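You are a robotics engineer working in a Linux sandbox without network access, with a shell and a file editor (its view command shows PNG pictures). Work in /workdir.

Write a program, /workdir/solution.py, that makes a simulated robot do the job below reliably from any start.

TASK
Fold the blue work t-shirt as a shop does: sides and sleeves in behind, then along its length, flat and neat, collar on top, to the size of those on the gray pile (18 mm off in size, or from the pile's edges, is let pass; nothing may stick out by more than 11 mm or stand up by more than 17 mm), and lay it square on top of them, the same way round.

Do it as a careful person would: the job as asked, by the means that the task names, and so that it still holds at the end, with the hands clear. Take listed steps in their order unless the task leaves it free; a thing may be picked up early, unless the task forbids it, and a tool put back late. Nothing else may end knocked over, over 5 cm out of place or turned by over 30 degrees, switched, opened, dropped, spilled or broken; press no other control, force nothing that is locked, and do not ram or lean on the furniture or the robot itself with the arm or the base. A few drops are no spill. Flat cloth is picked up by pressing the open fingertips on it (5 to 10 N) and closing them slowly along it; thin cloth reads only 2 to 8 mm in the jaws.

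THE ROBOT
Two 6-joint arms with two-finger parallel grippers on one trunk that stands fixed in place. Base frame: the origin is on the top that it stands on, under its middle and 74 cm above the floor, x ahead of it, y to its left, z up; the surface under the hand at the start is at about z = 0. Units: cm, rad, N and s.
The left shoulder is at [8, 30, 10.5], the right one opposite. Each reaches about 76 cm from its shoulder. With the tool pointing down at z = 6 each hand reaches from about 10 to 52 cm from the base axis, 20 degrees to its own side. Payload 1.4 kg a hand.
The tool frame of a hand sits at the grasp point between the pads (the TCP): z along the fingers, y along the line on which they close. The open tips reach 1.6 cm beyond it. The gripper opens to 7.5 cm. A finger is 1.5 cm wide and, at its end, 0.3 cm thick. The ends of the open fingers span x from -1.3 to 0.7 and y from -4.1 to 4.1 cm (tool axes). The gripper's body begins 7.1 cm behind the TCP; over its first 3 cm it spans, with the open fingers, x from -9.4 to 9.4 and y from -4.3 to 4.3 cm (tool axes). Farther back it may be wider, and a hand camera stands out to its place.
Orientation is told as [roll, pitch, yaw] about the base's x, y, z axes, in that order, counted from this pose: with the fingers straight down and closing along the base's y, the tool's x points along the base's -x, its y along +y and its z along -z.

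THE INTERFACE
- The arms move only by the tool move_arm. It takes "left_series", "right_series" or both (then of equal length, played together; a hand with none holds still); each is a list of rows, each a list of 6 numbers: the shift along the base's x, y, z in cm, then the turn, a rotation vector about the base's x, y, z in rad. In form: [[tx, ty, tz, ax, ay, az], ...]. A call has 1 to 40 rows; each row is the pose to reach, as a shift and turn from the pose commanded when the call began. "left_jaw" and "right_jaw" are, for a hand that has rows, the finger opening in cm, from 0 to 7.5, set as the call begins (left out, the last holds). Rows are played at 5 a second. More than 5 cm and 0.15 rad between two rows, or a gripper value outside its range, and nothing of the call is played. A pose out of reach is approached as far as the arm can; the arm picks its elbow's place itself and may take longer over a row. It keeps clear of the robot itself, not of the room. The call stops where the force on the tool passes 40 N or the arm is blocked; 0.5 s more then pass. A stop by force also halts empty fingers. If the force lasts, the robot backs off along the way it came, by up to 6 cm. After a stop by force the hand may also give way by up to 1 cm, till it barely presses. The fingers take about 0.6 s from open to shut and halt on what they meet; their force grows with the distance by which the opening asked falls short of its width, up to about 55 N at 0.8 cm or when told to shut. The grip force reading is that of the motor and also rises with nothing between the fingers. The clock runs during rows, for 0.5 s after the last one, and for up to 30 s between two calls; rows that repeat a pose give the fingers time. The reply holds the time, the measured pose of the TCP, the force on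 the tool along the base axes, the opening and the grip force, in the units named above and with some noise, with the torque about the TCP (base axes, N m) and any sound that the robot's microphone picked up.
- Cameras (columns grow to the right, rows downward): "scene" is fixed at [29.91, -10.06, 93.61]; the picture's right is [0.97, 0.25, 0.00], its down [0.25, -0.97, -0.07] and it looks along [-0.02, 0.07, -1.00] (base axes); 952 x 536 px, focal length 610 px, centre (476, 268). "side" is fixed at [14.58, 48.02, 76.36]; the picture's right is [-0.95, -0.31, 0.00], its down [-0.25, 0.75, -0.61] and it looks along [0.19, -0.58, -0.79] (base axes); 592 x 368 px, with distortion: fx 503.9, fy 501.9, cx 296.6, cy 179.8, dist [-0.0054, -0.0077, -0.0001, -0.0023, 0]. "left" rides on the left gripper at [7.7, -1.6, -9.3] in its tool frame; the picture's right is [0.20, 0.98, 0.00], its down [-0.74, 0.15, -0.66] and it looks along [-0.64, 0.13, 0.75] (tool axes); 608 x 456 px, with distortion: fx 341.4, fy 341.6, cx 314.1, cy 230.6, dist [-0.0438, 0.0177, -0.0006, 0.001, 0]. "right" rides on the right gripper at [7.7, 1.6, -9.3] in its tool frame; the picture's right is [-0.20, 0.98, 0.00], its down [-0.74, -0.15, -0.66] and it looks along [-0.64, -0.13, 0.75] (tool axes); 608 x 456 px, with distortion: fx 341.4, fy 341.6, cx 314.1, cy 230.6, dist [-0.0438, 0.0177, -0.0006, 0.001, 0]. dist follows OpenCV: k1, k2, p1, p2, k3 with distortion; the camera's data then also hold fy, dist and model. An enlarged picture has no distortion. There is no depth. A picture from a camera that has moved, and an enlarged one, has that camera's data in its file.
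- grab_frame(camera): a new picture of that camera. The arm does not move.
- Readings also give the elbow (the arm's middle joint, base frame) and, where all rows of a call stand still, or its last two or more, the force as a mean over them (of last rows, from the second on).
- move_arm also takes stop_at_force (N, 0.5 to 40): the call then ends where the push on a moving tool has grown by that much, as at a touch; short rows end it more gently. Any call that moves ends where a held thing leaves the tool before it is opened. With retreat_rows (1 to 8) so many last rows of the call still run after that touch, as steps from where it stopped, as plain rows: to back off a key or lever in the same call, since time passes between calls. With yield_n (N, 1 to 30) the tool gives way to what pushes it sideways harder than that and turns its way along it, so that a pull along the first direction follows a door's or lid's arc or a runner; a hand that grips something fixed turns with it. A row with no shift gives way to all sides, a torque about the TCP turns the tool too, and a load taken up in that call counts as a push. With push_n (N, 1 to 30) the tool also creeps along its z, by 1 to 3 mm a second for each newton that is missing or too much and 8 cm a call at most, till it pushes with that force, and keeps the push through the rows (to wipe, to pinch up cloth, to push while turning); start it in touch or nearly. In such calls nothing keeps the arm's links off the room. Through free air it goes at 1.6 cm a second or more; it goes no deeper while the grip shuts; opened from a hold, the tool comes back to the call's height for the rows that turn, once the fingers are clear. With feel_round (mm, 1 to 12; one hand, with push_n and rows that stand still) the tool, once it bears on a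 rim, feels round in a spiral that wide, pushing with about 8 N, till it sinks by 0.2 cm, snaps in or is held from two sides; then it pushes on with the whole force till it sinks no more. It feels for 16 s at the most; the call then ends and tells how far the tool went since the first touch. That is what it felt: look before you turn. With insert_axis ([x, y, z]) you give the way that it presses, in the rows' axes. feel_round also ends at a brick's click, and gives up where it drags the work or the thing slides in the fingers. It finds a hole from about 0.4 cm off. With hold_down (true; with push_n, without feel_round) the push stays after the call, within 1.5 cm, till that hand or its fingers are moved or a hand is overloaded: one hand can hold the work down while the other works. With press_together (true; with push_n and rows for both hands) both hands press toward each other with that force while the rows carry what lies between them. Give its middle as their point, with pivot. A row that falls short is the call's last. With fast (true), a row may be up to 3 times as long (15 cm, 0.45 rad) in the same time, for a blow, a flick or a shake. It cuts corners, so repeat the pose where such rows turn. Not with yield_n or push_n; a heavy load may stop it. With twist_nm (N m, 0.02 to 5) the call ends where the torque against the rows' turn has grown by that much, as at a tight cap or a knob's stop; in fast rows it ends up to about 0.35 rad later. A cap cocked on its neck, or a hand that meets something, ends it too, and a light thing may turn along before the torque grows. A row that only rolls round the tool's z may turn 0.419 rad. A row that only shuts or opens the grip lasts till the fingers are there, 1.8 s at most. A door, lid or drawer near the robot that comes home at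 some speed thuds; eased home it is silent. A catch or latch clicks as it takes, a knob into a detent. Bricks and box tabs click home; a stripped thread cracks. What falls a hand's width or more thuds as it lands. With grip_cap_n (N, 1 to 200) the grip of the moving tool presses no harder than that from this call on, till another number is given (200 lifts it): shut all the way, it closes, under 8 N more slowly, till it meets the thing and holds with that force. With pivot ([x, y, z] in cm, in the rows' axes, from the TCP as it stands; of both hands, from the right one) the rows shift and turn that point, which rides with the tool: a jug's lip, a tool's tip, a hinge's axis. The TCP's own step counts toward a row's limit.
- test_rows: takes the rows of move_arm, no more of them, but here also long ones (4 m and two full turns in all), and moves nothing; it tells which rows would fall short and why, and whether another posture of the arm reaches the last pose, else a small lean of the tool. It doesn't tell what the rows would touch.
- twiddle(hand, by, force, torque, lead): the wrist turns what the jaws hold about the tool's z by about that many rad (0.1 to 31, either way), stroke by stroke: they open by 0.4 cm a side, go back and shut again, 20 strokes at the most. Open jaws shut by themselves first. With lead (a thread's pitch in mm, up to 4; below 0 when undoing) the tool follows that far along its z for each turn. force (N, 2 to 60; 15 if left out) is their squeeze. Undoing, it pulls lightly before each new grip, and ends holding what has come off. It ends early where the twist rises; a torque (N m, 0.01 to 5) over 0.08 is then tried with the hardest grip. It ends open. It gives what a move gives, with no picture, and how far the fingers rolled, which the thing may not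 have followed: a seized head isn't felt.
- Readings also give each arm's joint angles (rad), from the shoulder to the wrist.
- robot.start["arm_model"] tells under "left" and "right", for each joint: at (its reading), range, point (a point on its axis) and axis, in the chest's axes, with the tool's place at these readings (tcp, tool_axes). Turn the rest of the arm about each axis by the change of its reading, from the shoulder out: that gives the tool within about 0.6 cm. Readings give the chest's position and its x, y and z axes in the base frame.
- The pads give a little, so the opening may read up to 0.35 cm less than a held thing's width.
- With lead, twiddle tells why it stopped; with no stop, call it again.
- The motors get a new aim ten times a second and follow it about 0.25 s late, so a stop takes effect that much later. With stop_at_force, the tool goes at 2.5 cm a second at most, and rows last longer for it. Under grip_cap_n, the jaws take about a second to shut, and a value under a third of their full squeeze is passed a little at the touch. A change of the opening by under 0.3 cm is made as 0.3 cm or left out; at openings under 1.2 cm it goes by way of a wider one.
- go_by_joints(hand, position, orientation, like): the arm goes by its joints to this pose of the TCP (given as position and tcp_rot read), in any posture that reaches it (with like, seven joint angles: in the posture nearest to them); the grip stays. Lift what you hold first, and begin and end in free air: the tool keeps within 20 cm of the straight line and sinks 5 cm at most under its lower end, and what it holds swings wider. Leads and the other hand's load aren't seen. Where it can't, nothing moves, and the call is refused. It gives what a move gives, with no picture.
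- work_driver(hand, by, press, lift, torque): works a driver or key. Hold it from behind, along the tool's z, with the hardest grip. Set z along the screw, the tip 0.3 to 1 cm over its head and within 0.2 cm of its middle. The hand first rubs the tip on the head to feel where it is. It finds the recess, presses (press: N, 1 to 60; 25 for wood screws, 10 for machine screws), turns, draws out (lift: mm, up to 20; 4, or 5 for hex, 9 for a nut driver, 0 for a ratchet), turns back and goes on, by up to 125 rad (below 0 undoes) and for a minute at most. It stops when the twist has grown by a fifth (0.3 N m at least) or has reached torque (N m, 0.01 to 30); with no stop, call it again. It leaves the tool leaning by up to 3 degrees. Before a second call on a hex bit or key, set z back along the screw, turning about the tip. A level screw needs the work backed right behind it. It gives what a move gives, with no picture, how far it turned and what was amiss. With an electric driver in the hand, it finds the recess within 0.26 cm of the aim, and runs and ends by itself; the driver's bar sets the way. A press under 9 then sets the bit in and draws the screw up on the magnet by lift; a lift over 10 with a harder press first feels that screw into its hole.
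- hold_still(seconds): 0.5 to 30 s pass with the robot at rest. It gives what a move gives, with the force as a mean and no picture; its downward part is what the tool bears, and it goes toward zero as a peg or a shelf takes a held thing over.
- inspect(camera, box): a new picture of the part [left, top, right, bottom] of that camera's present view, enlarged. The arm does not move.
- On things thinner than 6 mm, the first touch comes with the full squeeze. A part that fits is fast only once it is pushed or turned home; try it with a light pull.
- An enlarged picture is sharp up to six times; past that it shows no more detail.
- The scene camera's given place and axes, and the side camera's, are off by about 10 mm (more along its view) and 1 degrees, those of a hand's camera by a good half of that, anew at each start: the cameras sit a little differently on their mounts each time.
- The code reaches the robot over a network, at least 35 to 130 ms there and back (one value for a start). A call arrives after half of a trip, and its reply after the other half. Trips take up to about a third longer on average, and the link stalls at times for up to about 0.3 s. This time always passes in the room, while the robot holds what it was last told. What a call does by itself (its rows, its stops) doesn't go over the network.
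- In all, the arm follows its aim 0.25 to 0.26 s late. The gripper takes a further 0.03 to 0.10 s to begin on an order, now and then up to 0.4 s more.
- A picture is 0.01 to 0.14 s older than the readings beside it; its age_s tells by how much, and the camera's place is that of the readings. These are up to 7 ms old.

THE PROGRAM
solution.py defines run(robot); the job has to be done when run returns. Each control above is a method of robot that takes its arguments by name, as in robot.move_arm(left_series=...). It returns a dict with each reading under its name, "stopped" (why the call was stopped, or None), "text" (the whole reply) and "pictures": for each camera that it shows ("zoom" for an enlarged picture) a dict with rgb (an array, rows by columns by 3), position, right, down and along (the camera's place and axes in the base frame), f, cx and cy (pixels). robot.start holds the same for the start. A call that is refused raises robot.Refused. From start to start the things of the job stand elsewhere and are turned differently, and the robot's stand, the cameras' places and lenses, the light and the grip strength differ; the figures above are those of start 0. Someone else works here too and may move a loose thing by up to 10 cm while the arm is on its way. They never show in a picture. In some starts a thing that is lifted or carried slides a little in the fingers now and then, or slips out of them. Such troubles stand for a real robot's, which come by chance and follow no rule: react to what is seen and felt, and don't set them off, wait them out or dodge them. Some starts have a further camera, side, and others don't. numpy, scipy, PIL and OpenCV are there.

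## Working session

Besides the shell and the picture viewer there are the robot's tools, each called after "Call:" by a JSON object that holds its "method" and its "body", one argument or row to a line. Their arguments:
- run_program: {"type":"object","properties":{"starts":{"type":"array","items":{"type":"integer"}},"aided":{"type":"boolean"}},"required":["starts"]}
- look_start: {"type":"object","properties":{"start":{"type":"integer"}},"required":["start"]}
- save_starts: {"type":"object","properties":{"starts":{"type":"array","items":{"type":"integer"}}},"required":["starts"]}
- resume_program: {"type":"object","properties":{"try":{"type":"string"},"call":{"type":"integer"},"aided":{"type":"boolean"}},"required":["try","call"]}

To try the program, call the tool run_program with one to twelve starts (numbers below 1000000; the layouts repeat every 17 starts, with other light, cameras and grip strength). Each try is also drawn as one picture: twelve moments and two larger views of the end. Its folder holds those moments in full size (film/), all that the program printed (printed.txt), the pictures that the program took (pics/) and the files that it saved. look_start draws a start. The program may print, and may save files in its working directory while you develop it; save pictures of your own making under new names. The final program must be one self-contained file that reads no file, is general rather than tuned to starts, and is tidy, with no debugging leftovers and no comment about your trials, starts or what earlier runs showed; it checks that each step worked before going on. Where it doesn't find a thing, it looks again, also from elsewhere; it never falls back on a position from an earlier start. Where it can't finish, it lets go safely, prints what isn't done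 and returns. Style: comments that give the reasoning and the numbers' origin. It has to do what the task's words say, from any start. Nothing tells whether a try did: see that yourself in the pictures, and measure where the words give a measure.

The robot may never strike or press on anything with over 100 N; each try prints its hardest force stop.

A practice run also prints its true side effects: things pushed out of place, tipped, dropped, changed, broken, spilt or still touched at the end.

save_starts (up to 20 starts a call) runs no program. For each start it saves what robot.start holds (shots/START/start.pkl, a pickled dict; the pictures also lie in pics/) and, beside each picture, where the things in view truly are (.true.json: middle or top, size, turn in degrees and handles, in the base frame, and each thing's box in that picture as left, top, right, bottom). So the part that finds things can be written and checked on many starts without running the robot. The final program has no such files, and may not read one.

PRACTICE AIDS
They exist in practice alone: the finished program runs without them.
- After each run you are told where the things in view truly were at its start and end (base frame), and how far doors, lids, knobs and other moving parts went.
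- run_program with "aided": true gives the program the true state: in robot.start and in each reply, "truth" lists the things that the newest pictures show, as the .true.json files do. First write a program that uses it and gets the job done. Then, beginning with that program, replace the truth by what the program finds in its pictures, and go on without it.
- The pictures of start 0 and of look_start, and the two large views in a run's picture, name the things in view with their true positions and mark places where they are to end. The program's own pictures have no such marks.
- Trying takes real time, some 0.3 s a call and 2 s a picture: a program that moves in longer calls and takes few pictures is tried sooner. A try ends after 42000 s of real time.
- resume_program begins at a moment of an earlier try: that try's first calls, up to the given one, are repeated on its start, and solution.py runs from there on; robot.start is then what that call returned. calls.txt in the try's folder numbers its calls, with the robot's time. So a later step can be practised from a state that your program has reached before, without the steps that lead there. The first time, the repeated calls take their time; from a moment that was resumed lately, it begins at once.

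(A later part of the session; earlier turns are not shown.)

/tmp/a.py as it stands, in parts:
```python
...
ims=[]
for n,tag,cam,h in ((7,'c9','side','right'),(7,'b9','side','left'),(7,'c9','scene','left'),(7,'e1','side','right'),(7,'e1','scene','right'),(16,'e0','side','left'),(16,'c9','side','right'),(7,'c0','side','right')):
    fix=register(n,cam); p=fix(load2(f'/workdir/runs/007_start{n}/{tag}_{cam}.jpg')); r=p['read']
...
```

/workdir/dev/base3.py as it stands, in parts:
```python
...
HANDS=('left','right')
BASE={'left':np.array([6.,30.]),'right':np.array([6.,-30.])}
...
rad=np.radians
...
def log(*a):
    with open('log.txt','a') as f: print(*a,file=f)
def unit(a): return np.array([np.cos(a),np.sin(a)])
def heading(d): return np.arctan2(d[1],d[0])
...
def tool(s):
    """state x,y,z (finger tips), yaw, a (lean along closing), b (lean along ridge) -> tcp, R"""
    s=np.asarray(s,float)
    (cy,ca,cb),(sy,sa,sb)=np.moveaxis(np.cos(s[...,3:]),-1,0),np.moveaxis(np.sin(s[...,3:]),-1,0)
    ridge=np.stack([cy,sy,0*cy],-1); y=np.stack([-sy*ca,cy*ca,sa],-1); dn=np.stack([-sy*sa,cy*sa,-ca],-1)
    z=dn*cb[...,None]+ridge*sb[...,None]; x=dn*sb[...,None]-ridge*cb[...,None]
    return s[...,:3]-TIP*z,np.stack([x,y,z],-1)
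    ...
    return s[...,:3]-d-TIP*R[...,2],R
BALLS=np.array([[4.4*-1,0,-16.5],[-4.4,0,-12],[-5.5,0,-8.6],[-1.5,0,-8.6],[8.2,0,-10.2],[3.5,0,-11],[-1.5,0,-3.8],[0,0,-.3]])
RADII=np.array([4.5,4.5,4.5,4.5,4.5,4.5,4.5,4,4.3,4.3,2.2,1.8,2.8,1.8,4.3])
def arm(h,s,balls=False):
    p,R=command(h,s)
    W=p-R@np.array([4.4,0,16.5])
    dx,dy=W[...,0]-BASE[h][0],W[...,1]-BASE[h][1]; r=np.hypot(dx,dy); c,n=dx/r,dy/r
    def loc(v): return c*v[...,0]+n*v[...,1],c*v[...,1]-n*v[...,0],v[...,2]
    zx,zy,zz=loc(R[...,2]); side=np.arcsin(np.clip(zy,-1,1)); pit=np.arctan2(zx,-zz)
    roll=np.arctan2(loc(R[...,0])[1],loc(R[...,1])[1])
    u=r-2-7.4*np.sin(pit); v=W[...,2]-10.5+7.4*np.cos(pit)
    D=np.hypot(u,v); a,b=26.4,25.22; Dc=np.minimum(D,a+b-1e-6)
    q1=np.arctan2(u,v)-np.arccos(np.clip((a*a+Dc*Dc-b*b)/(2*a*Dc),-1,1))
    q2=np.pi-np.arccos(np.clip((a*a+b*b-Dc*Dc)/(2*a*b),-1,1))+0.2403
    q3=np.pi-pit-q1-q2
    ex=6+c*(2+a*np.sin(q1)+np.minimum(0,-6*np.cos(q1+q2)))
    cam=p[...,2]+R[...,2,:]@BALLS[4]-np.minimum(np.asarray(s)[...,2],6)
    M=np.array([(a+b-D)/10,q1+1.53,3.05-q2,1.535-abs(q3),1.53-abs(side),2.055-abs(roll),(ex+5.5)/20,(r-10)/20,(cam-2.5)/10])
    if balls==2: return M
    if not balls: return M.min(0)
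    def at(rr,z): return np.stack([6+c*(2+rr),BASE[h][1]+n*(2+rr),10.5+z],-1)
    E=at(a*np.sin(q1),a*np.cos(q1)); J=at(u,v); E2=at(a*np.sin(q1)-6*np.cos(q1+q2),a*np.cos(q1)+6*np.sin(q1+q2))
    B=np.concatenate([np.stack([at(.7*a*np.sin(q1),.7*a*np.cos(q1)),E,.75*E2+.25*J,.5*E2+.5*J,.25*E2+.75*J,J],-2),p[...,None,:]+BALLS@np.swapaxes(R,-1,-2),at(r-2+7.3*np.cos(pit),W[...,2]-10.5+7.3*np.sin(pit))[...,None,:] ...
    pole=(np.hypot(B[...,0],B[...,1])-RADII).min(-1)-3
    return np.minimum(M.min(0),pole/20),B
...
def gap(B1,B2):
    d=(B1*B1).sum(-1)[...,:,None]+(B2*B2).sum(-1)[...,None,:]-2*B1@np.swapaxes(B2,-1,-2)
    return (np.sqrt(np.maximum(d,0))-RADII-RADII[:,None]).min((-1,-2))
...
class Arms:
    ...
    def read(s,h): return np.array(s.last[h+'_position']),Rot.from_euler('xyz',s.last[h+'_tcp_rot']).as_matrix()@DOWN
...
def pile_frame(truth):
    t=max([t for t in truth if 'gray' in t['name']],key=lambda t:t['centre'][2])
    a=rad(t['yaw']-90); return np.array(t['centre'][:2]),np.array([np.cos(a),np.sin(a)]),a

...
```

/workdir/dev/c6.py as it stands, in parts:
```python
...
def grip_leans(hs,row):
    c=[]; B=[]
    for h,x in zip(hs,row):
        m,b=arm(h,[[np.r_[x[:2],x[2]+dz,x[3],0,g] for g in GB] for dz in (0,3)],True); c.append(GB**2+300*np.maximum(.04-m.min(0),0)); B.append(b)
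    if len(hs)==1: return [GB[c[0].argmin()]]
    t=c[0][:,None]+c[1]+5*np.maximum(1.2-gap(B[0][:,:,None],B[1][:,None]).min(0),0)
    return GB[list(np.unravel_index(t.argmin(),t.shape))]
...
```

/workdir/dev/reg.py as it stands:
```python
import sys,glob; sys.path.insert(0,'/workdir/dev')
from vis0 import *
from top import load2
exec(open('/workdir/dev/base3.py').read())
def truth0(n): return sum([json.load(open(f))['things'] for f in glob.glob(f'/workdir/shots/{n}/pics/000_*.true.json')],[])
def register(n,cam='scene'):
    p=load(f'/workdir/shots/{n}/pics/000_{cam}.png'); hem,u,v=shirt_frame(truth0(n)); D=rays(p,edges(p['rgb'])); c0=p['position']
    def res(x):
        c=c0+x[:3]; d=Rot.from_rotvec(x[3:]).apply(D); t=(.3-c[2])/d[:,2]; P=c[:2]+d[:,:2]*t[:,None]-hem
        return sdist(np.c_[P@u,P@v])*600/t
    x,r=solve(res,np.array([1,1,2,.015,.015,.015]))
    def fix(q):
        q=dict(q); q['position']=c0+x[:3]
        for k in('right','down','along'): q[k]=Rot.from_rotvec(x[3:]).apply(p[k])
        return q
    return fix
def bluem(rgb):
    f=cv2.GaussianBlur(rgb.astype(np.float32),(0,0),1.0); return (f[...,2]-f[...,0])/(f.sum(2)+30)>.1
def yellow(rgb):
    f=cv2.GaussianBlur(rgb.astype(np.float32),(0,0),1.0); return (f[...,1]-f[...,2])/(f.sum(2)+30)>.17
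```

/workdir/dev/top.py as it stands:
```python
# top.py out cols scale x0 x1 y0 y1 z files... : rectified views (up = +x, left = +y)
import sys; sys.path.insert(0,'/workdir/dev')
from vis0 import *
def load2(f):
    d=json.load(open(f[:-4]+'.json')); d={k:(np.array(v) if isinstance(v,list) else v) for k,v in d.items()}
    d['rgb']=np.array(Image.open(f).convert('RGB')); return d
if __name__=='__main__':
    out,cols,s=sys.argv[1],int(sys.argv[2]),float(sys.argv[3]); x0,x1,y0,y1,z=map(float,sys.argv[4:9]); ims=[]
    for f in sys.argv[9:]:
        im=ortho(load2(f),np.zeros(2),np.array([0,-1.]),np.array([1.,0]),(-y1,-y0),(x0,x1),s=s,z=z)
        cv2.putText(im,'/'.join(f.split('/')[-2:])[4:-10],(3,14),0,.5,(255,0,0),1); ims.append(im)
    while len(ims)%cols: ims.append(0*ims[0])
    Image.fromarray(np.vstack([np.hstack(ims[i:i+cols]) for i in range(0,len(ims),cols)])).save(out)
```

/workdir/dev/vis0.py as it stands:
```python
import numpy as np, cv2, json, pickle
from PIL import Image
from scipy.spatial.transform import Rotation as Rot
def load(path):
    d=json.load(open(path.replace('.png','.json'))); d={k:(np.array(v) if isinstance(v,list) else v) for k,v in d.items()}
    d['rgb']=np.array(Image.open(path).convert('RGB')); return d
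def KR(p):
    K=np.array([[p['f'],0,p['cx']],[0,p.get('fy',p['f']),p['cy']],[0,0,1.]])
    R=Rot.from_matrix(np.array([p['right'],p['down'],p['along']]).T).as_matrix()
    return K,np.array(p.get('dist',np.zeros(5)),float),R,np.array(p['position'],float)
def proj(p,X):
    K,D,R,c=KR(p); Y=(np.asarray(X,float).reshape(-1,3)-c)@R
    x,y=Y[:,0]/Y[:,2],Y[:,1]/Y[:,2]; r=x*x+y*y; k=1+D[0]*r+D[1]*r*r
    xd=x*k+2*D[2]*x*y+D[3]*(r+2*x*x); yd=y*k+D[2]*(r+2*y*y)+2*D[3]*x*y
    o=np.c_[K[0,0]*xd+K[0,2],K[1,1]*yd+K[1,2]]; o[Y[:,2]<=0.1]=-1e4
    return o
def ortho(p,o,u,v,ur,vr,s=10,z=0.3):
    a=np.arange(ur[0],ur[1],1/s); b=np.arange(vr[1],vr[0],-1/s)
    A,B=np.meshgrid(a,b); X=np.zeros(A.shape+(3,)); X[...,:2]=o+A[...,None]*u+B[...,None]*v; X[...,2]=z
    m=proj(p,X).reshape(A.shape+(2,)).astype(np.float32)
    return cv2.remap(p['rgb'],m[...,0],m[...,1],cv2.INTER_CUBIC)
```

View /tmp/m.png

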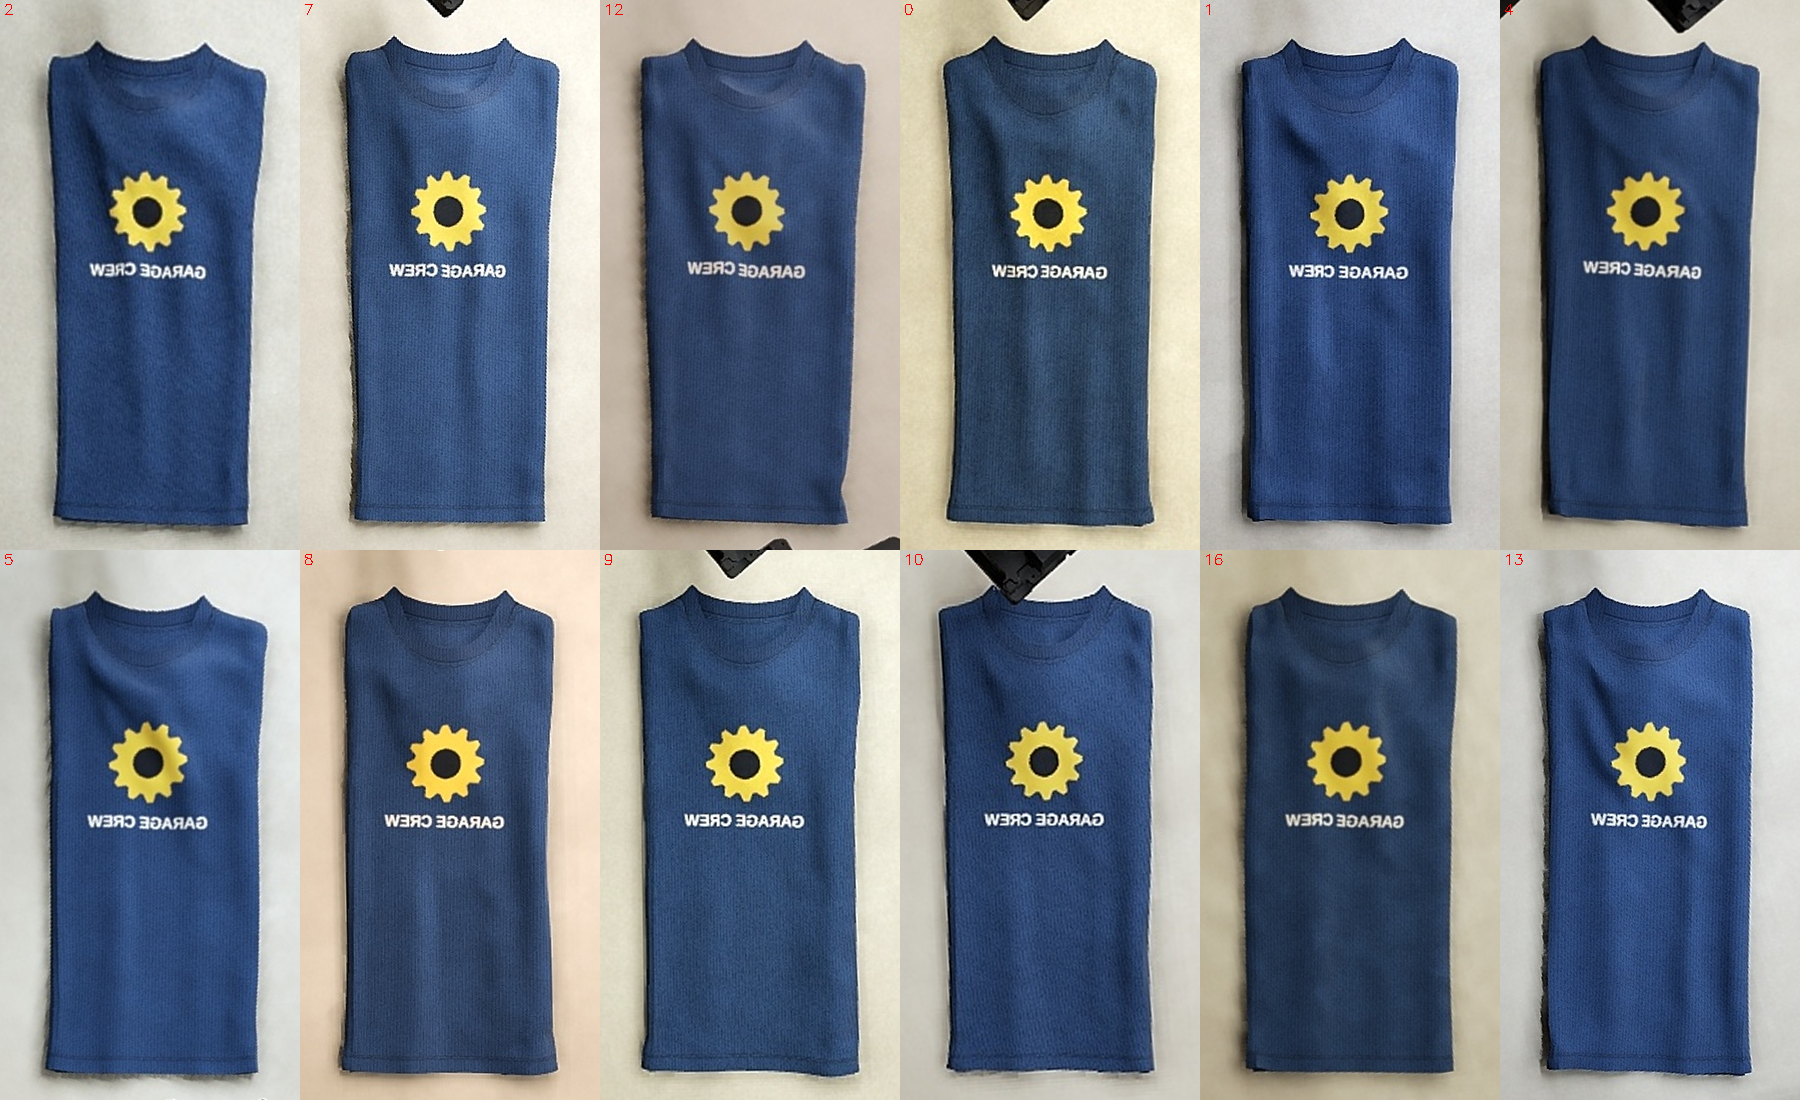

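```bash
cd /workdir; sed -i "s/(7,'c0','side','right')/(16,'e1','scene','right')/" /tmp/a.py; timeout 300 python3 /tmp/a.py && python3 -c "
from PIL import Image
i=Image.open('/tmp/m.png'); i.resize((1500,750),Image.LANCZOS).save('/tmp/m2.png')"
```

```text
(no output)
```

View /tmp/m2.png

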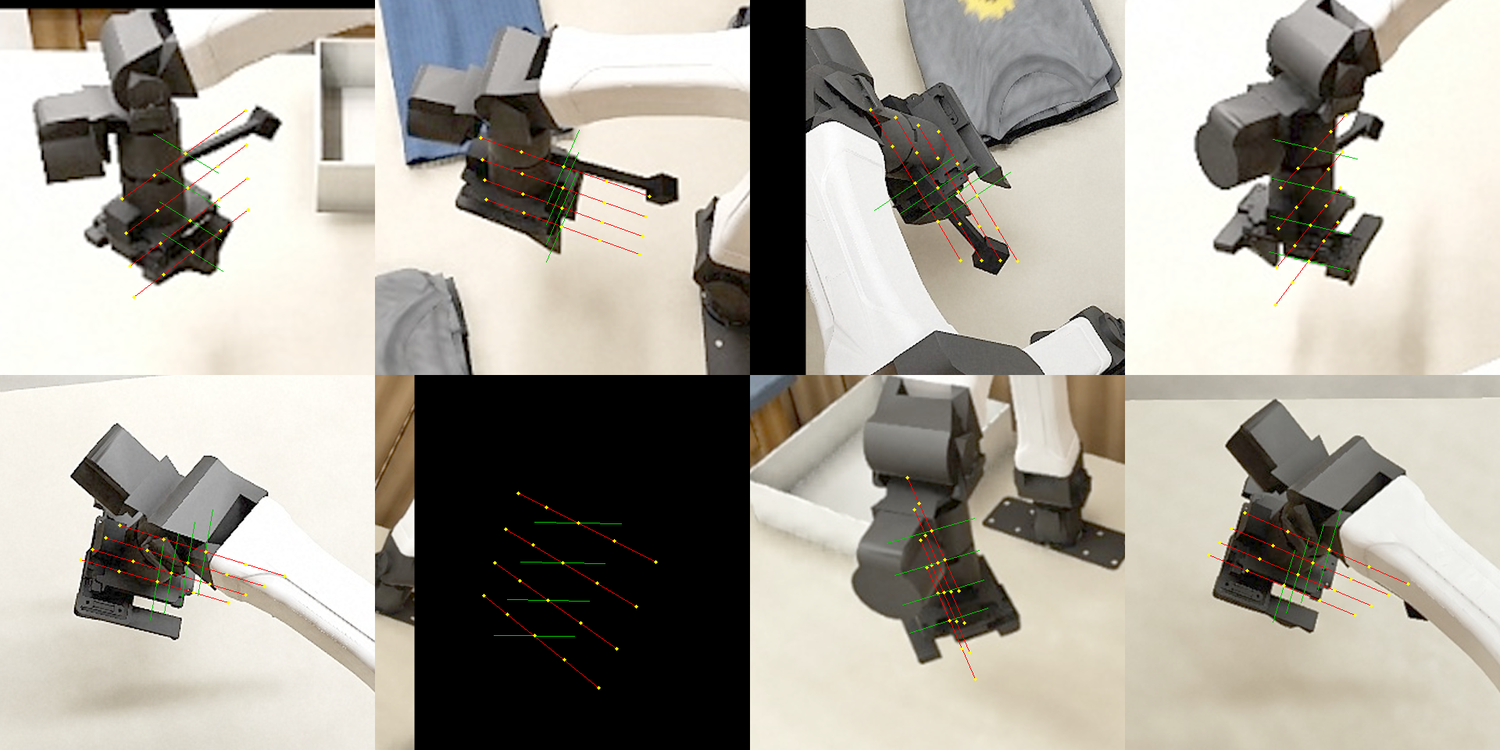

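```bash
cd /workdir; cp dev/base3.py dev/base4.py; python3 - <<'E'
s=open('dev/base4.py').read()
import re
a=s.index('BALLS=np.array'); b=s.index('def arm(')
s=s[:a]+'''BALLS=np.array([[-4.4,0,-16.5],[-4.4,0,-12],[-5.5,0,-8.2],[-2,0,-8.2],[8.6,1.7,-10.4],[3.5,1,-11],[-7.3,3.2,-6.7],[-7.3,-3.2,-6.7],[-3.6,3,-4.2],[-3.6,-3,-4.2],[-.7,2.5,-1],[-.7,-2.5,-1]])
RADII=np.array([4.5,4.5,4.5,4.5,4.5,4.5,4.2,3.6,4,4,2.2,1.5,2.3,2.3,2.2,2.2,1.8,1.8,4.3])
'''+s[b:]
s=s.replace("p[...,None,:]+BALLS@","p[...,None,:]+(BALLS*[1,1 if h=='right' else -1,1])@")
open('dev/base4.py','w').write(s)
E
cat > /tmp/a.py <<'E'
exec(open('/workdir/dev/base4.py').read()); exec(open('/workdir/dev/c6.py').read())
# check against the observed contacts
for n in (0,1,2,4,5,7,8,9,10,12,13,16):
    L=open(f'/workdir/runs/007_start{n}/log.txt').read().split('\n'); i=[k for k,l in enumerate(L) if '] c above' in l][-1]
    import re
    S=[];E=[]
    for l in L[i+1:i+3]:
        g=[np.array(x.replace(',',' ').split(),float) for x in re.findall(r'\[([^\]]*)\]',l)]
        S.append(np.r_[g[0]-g[2],rad(g[1]-g[3])]); E.append(np.linalg.norm(g[2][:2]))
    print(n,round(gap(arm('left',S[0],True)[1],arm('right',S[1],True)[1]),1),np.round(E,1))
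w=8.5
for cfg,fs in (('M',(90,100,110)),('N',(60,75,90))):
  for f in fs:
    for x in (26,29,32,35):
        o=[]
        for y in (-13,-9,-5,-1,3):
            r=w*unit(rad(f-90))*(1 if cfg=='M' else -1); c=np.array([x,y])
            row=np.array([np.r_[c+r,.5,rad(f-90),0],np.r_[c-r,.5,rad(f-90),0]]); b=grip_leans(HANDS,row)
            S=np.c_[row,b]; (m1,B1),(m2,B2)=[arm(h,s,True) for h,s in zip(HANDS,S)]
            o.append('%4d %4d%s'%(*np.degrees(b).round(),' ' if min(m1,m2)>0 and gap(B1,B2)>.5 else '!'))
        print(cfg,f,x,' | '.join(o))
E
cd /tmp; timeout 300 python3 /tmp/a.py
```

```text
0 1.2 [0.3 1.1]
1 -0.1 [3.3 2.9]
2 0.2 [0.2 0.3]
4 0.7 [0.1 0.1]
5 1.8 [0.1 0.3]
7 -1.3 [2.  1.5]
8 1.6 [0.2 0.3]
9 0.1 [1.3 1. ]
10 -1.3 [1.8 1.2]
12 1.6 [0.2 0.2]
13 1.4 [0.2 0.3]
16 -0.3 [1.1 0.9]
M 90 26   18   42  |    6   36  |    0   24  |   -6   12  |   -6   18 
M 90 29   24   42  |   12   42  |    6   36  |    0   30  |    0   30 
M 90 32   30   42  |   24   42  |   12   42  |    6   36  |    0   36 
M 90 35   36   42! |   24   42  |   18   42  |   12   42  |    6   42 
M 100 26   18   42  |    6   36  |   -6   18  |  -12    6  |  -12    6 
M 100 29   24   42  |   12   42  |    0   30  |   -6   18  |  -12    6 
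M 100 32   30   42  |   18   42  |    6   36  |    0   30  |   -6   18 
M 100 35   36   42! |   24   42  |   18   42  |    6   36  |    0   30 
M 110 26   12   42  |   -6   18  |  -12    6  |  -12    6  |  -12    6 
M 110 29   24   42  |    6   36  |   -6   18  |  -12    6  |  -12    6 
M 110 32   36   42! |   12   42  |    0   30  |   -6   18  |   -6   18 
M 110 35   42   42! |   24   42  |   12   42  |    6   36  |    0   30 
N 60 26    6  -12  |    6  -12  |    6  -12  |    6  -12  |    6  -12 
N 60 29    6  -12  |    6  -12  |    6  -12  |    6  -12  |   12  -12 
N 60 32    6  -12  |    6  -12  |    6  -12  |   12  -12  |   12  -12 
N 60 35    6  -12  |    6  -12  |   12  -12  |   18   -6  |   30    0 
N 75 26    6  -12  |    6  -12  |    6  -12  |    6  -12  |    6  -12 
N 75 29    6  -12  |    6  -12  |    6  -12  |    6  -12  |   18   -6 
N 75 32    6  -12  |    6  -12  |   18   -6  |   18   -6  |   30    0 
N 75 35   30    0  |   18   -6  |   30    0  |   30    0  |   36    6 
N 90 26   36   12  |   36    0  |   18   -6  |   18   -6  |   12   -6 
N 90 29   42   18  |   42    6  |   30    0  |   30    0  |   30    0 
N 90 32   42   24  |   42   12  |   36    6  |   36    0  |   36    6 
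N 90 35   42   24  |   42   18  |   42    6  |   42    6  |   42   12 
```

```bash
cat > /tmp/a.py <<'E'
exec(open('/workdir/dev/base4.py').read()); exec(open('/workdir/dev/c6.py').read())
w=8.5; GA2=rad(np.arange(-60,61,10.)); GB2=rad(np.arange(-30,31,10.)); AB=np.array([(a,b) for a in GA2 for b in GB2])
def best(cfg,c,f,z):
    r=w*unit(rad(f-90))*(1 if cfg=='M' else -1); C=[];B=[];K=[]
    for h,p in zip(HANDS,(c+r,c-r)):
        m,b=arm(h,np.c_[np.tile(np.r_[p,z,rad(f-90)],(len(AB),1)),AB],True); k=m>.03
        if not k.any(): return None
        C.append(.2*AB[k,0]**2+AB[k,1]**2); B.append(b[k]); K.append(AB[k])
    t=C[0][:,None]+C[1]+100*(gap(B[0][:,None],B[1])<.8); i,j=np.unravel_index(t.argmin(),t.shape)
    return None if t.min()>50 else np.degrees(np.r_[K[0][i],K[1][j]]).round()/10
for cfg,fs in (('M',(90,100,110)),('N',(55,65,75))):
  for f in fs:
    for x in (26,30,34):
        o=[]
        for s in (-30,-24,-18,-12,12,18,24,30,36):
            c=np.array([x,-6])+s*unit(rad(f)); r=best(cfg,c,f,16 if s<0 else 4)
            o.append('      -     ' if r is None else '%3d%3d%3d%3d'%tuple(r))
        print(cfg,'%3d'%f,x,'|'.join(o))
E
cd /tmp; timeout 300 python3 /tmp/a.py
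```

```text
M  90 26       -     |      -     |      -     | -4  0  2  0|  0 -1  0  1|  0 -1  1  1| -2 -1  2  0| -2 -1  2  0|  0 -1  3  0
M  90 30       -     | -6  1  0  1| -5  1  1  1| -4  1  2  0| -1 -1  0  1| -1 -1  1  1| -2 -1  2  0| -2 -1  2  0| -2  0  3  1
M  90 34       -     | -6  2  1  1| -6  1  1  0| -5  1  1  0| -2 -1  0  1| -2 -1  2  0| -2 -1  2  0| -1 -1  3  0| -2  0  4  0
M 100 26  -6  2  1  2| -5  1  1  1| -4  1  2  1| -4  0  2  0|  0 -1 -1  0|  0 -1  0  1| -1 -1  1  1| -2 -1  2  0| -1 -1  3  0
M 100 30       -     | -6  1  0  1| -5  0  0  1| -4  0  2  0|  0 -1 -1  0|  1 -1  0  0|  0 -1  1  1| -2 -1  2  0| -1 -1  3  0
M 100 34       -     | -6  2  1  1| -6  0  0  1| -4  1  2  0| -1 -1  0  1| -1 -1  0  1|  0 -1  1  1| -2 -1  2  0| -1 -1  3  0
M 110 26  -6  2  1  2| -5  1  1  1| -4  0  1  1| -3  0  2  1|  0 -1 -2  0|  0 -1 -1  0| -1 -1  0  1| -2 -1  2  0| -1 -1  3  0
M 110 30       -     | -6  0  0  1| -5  0  0  1| -4  0  1  1|  0 -1 -1  0|  0 -1 -1  0|  2 -1  1  0|  0 -1  2  1| -2 -1  2  0
M 110 34       -     | -6  2  1  1| -5  1  1  1| -4  1  2  1|  0 -1 -1  0|  0 -1 -1  0|  1 -1  0  0| -1 -1  1  1| -3  0  2  1
N  55 26       -     |      -     | -3 -1  2  0| -1  1  1 -1|  1  0  0 -1| -1  0  2 -1|  0  0  3 -1| -3  0  3  0| -1  0  5  0
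N  55 30  -4  0  2  1| -3  0  3  0| -3  0  2 -1| -1  1  1 -1| -1  0  2 -1| -1  0  2 -1|  0  0  3 -1| -2  0  4  0| -1  0  5  1
N  55 34  -4  1  1  0| -3  1  2  0| -3  0  2 -1| -1  1  2 -1| -1  0  2 -1|  0  0  3 -1| -2  0  4  0| -1  0  5  0|  0  0  6  1
N  65 26  -5  0  1  1| -3  1  2  0| -3 -1  2  0| -1  1  2 -1|  2  0  1 -1| -1  0  2 -1|  0  0  3 -1| -2  0  4  0| -1  0  5  0
N  65 30  -4  1  2  1| -3  1  2  0| -3  0  3  0| -1  1  2 -1|  2  0  1 -1| -1  0  2 -1| -3  0  3  0| -2  0  4  0| -1  0  5  1
N  65 34  -5  0  1  1| -4  0  2  0| -3  0  3  0| -3  0  2 -1| -2  0  2 -1|  0  0  3 -1| -2  0  4  0| -1  0  5  0|  0  0  6  1
N  75 26  -5  0  1  1| -4  0  2  0| -3 -1  2  0| -3 -1  2  0|  2  0  1 -1| -2  0  2 -1| -1  0  3 -1| -2  0  4  0| -1  0  5  0
N  75 30  -5  0  1  1| -4  0  2  0| -3  0  3  0| -3 -1  2  0| -2  0  2 -1| -1  0  3 -1| -3  0  3  0| -2  0  4  1| -1  0  5  1
N  75 34  -5  1  1  1| -4  1  2  1| -3  1  2  0| -3  0  3  0| -1  0  3 -1| -3  0  3  0| -2  0  4  0| -1  0  5  1|  0  0  6  1
```

```bash
cd /workdir; python3 - <<'E'
from PIL import Image, ImageDraw
fs=[f'runs/007_start{n}/{t}_left.jpg' for n in (7,16,12,8) for t in ('e0','e1')]
M=Image.new('RGB',(608*2,250*4))
for k,f in enumerate(fs):
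    i=Image.open(f).crop((0,0,608,250)).point(lambda x:255*(x/255)**.7); ImageDraw.Draw(i).text((3,3),f[9:-9],fill=(255,0,0)); M.paste(i,(608*(k%2),250*(k//2)))
M.save('/tmp/m.png')
E
for n in 7 16 12 8; do grep -A1 -E "d close" runs/007_start$n/log.txt | tail -1 | cut -c1-150; grep -E "TRUTH (c9|e1)" runs/007_start$n/log.txt | cut -c1-400; done; ls runs/007_start7/film
```

```text
     left [25.   13.53  0.77] [49. -4. -0.] err [ 1.12 -1.07  0.95] [ 0.2 -3.6 -0.5] F [1.1, -0.2, 6.2] w 0.84 g 12.0
  TRUTH c9 65 {"centre": [33.2, 7.9, 1.4], "corners": [[47.2, -1.2, 0.9], [40.4, 19.2, 2.3], [21.6, 15.4, 2.3], [21.2, -4.2, 0.2]], "top_z": 4.5, "own_corners": [[40.4, 1.6, 0.4], [33.8, 2.1, 0.1], [35.5, 1.3, 1.9], [34.0, -0.1, 1.5]], "lies_open": 0.31, "neck": [33.5, -4.8, 0.2]}
  TRUTH e1 100 {"centre": [43.8, 44.1, 5.1], "corners": [[53.0, 36.2, 5.3], [52.8, 55.5, 6.9], [33.7, 55.2, 0.1], [34.6, 30.7, 5.4]], "top_z": 8.6, "own_corners": [[36.3, 36.7, 5.1], [34.1, 43.6, 5.1], [37.7, 42.1, 5.3], [35.3, 43.1, 5.3]], "lies_open": 0.29, "neck": [31.5, 45.3, 4.3]}
     left [22.64 23.6   0.85] [46. -1. -1.] err [0.13 0.84 0.65] [-0.8 -1.4 -1. ] F [0.0, -0.9, 1.8] w 0.35 g 56.1
  TRUTH c9 65 {"centre": [31.9, 15.6, 1.4], "corners": [[45.3, 6.6, 0.9], [42.1, 25.9, 1.9], [22.3, 26.2, 2.5], [19.8, 4.0, 1.9]], "top_z": 4.1, "own_corners": [[36.1, 9.9, 0.1], [28.1, 7.8, 0.2], [31.4, 6.3, 0.1], [34.2, 12.2, 0.8]], "lies_open": 0.31, "neck": [33.6, 3.3, 0.2]}
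  TRUTH e1 100 {"centre": [40.1, 48.0, 4.4], "corners": [[52.3, 57.2, 4.8], [31.7, 61.9, 0.7], [30.1, 36.0, 4.1], [49.8, 37.4, 5.9]], "top_z": 8.2, "own_corners": [[30.5, 43.6, 2.9], [31.1, 52.5, 2.8], [31.5, 50.2, 3.6], [35.9, 45.7, 4.7]], "lies_open": 0.29, "neck": [30.0, 48.5, 1.1]}
     left [25.74 17.59  0.96] [48. -3. -0.] err [ 0.84 -0.92  0.94] [ 0.2 -2.8 -0.4] F [0.0, 1.1, 6.5] w 0.68 g 42.9
  TRUTH c9 75 {"centre": [33.0, 13.2, 1.3], "corners": [[47.2, 3.3, 1.8], [41.3, 24.2, 1.4], [22.4, 22.7, 2.0], [24.6, -1.5, 1.2]], "top_z": 3.6, "own_corners": [[33.7, 15.9, 0.1], [28.5, 12.7, 0.1], [37.7, 7.2, 0.5], [33.3, 8.7, 0.2]], "lies_open": 0.33, "neck": [36.0, -0.6, 0.2]}
  TRUTH e1 110 {"centre": [42.1, 44.9, 4.8], "corners": [[54.3, 50.5, 2.5], [34.9, 58.1, 0.8], [29.0, 34.0, 4.7], [49.0, 34.1, 5.0]], "top_z": 8.0, "own_corners": [[32.0, 44.0, 2.4], [36.0, 50.2, 4.6], [35.5, 43.7, 5.6], [34.3, 45.3, 4.9]], "lies_open": 0.28, "neck": [31.3, 48.0, 1.3]}
     left [24.91 22.65  0.69] [46. -2. -0.] err [ 0.74 -0.51  0.64] [ 0.1 -2.3 -0.1] F [0.6, 0.5, 4.5] w 0.8 g 36.8
  TRUTH c9 65 {"centre": [32.9, 16.5, 1.4], "corners": [[44.3, 5.9, 0.4], [40.4, 27.4, 3.7], [22.6, 25.7, 2.3], [19.2, 4.1, 0.7]], "top_z": 5.2, "own_corners": [[42.3, 10.9, 0.2], [30.6, 6.2, 0.5], [31.9, 6.6, 0.3], [40.4, 11.0, 0.1]], "lies_open": 0.32, "neck": [33.4, 2.6, 0.2]}
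  TRUTH e1 100 {"centre": [42.1, 44.7, 5.1], "corners": [[52.7, 55.7, 4.2], [32.8, 57.9, 0.5], [34.5, 30.0, 5.0], [50.0, 35.1, 5.3]], "top_z": 10.7, "own_corners": [[33.3, 34.9, 4.3], [33.0, 46.7, 5.1], [33.9, 46.3, 5.2], [33.5, 36.7, 4.3]], "lies_open": 0.31, "neck": [29.8, 46.6, 2.9]}
00_0s.png
01_15s.png
02_22s.png
03_34s.png
04_42s.png
05_51s.png
06_61s.png
07_68s.png
08_81s.png
09_87s.png
10_94s.png
11_99s.png
```

View /tmp/m.png

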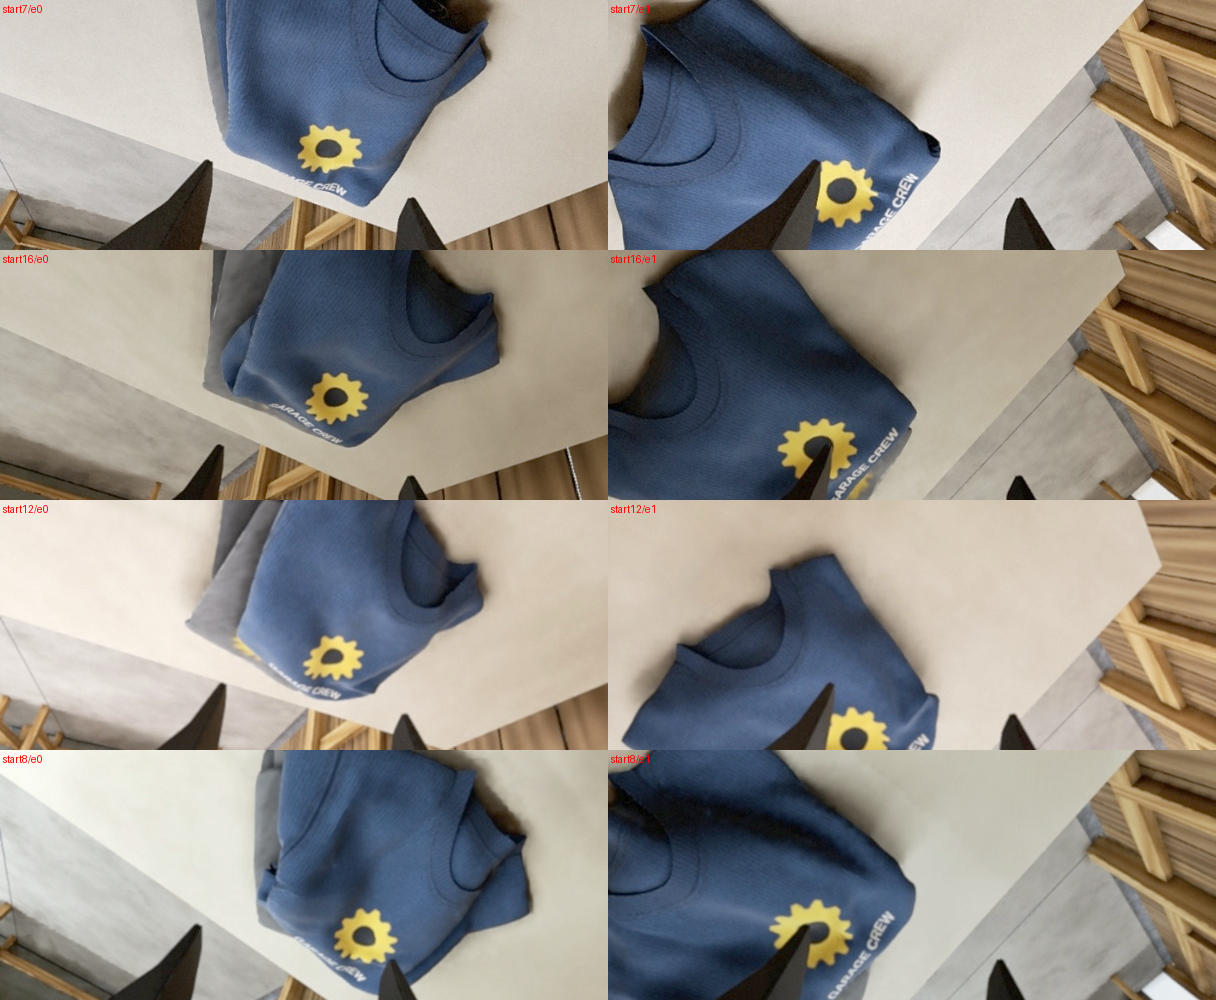

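```bash
cd /workdir; cat > dev/c7.py <<'E'
def view_pose(h,X,prefer=None,avoid=None,n=40000):
    """pose from which the camera of hand h (jaws shut) sees all points X"""
    sy=1 if h=='right' else -1; c=X.mean(0); d=c[:2]-BASE[h]; q=np.random.default_rng(1).uniform(-1,1,(6,n))
    az=heading(d)+.9*q[0]; r=36+22*q[1]
    S=np.c_[BASE[h]+r[:,None]*unit(az).T,31+17*q[2],az+2*q[3],.8*q[4],.6*q[5]]
    S=S[arm(h,S)>.12]; p,R=tool(S); C=p+R@np.array([7.7,1.6*sy,-9.3]); D=(X-C[:,None])@R
    Y=D@np.array([[-.2*sy,.98,0],[-.74,-.15*sy,-.66],[-.64,-.13*sy,.75]]).T
    t=-7/np.minimum(D[...,0],-1e-6); y,z=1.6*sy+t*D[...,1],-9.3+t*D[...,2]
    ok=((abs(Y[...,0])<.82*Y[...,2])&(abs(Y[...,1])<.63*Y[...,2])&((z>2.2)|(abs(y)>.8+.33*(2-z)))).mean(1)
    E=C-c; dist=np.linalg.norm(E,axis=1); score=20*ok+(E[:,2]/dist)**2*50/dist
    if prefer is not None: score+=E[:,:2]@prefer/dist
    k=np.argsort(-score)[:200]; S,score=S[k],score[k]
    if avoid is not None: score-=np.maximum(5-gap(arm(h,S,True)[1][:,None],avoid).min(1),0)
    i=score.argmax(); log('view',h,S[i,:3],np.degrees(S[i,3:]).round(),'cam',C[k[i]],'ok',ok[k[i]],'dist',dist[k[i]].round())
    return S[i]
def box(c,a,l,w,z): return np.array([np.r_[c+i*l*unit(a)+j*w*unit(a+np.pi/2),z] for i in(-1,0,1) for j in(-1,0,1)])
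E
cat > /tmp/a.py <<'E'
exec(open('/workdir/dev/reg.py').read().replace('base3','base4')); exec(open('/workdir/dev/c7.py').read()); log=print
for n in (0,2,6,7,10,15):
    pc,pd,pa=pile_frame(truth0(n)); X=box(pc,pa,14.5,13,5); t=time.process_time()
    view_pose('left',X,unit(pa+np.pi/2));view_pose('left',X,unit(pa-np.pi/2)); view_pose('right',box(pc-3*unit(pa+.8),pa,17,15,4)); print(n,time.process_time()-t)
E
cd /tmp; timeout 300 python3 /tmp/a.py
```

```text
view left [21.12 55.88 33.88] [-42.  44.   1.] cam [ 9.48 54.59 40.64] ok 0.8888888888888888 dist 52.0
view left [33.55 18.07 33.83] [ 67. -42.  12.] cam [25.16 11.01 41.74] ok 0.8888888888888888 dist 49.0
view right [30.56  4.26 26.13] [ 87. -38.  27.] cam [24.85 -7.33 30.13] ok 1.0 dist 53.0
0 0.19223147100000004
view left [33.48 19.72 31.75] [ 63. -41.  28.] cam [25.47 10.4  37.39] ok 1.0 dist 48.0
view left [33.48 19.72 31.75] [ 63. -41.  28.] cam [25.47 10.4  37.39] ok 1.0 dist 48.0
view right [35.31 10.05 25.05] [ 80. -38.  29.] cam [28.35 -0.97 28.64] ok 1.0 dist 47.0
2 0.204328077
view left [19.65  9.72 18.97] [ 22. -20.  32.] cam [ 8.11  5.36 24.51] ok 0.8888888888888888 dist 39.0
view left [19.65  9.72 18.97] [ 22. -20.  32.] cam [ 8.11  5.36 24.51] ok 0.8888888888888888 dist 39.0
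view right [ 5.82  4.42 38.14] [24. 43. 25.] cam [-3.34 -3.51 44.14] ok 1.0 dist 61.0
6 0.1944895259999999
view left [36.36 16.08 32.  ] [ 59. -39.  28.] cam [28.02  7.18 37.83] ok 1.0 dist 50.0
view left [36.36 16.08 32.  ] [ 59. -39.  28.] cam [28.02  7.18 37.83] ok 1.0 dist 50.0
view right [31.33  2.71 31.98] [102. -34.  22.] cam [28.3  -9.45 37.06] ok 1.0 dist 60.0
7 0.19504089599999985
view left [34.4  20.29 33.83] [ 72. -42.  12.] cam [26.6  12.58 41.74] ok 0.8888888888888888 dist 46.0
view left [34.4  20.29 33.83] [ 72. -42.  12.] cam [26.6  12.58 41.74] ok 0.8888888888888888 dist 46.0
view right [34.89  5.54 22.37] [104. -39.  27.] cam [32.74 -7.24 26.22] ok 1.0 dist 50.0
10 0.189997945
view left [25.15 57.18 19.23] [-40.  38.  22.] cam [12.8  59.99 23.99] ok 0.8888888888888888 dist 43.0
view left [36.44 32.05 17.88] [ 63. -13.  11.] cam [31.64 23.62 27.31] ok 0.8888888888888888 dist 33.0
view right [33.11 11.58 25.05] [ 83. -38.  29.] cam [26.76  0.19 28.64] ok 1.0 dist 51.0
15 0.1833307110000002
```

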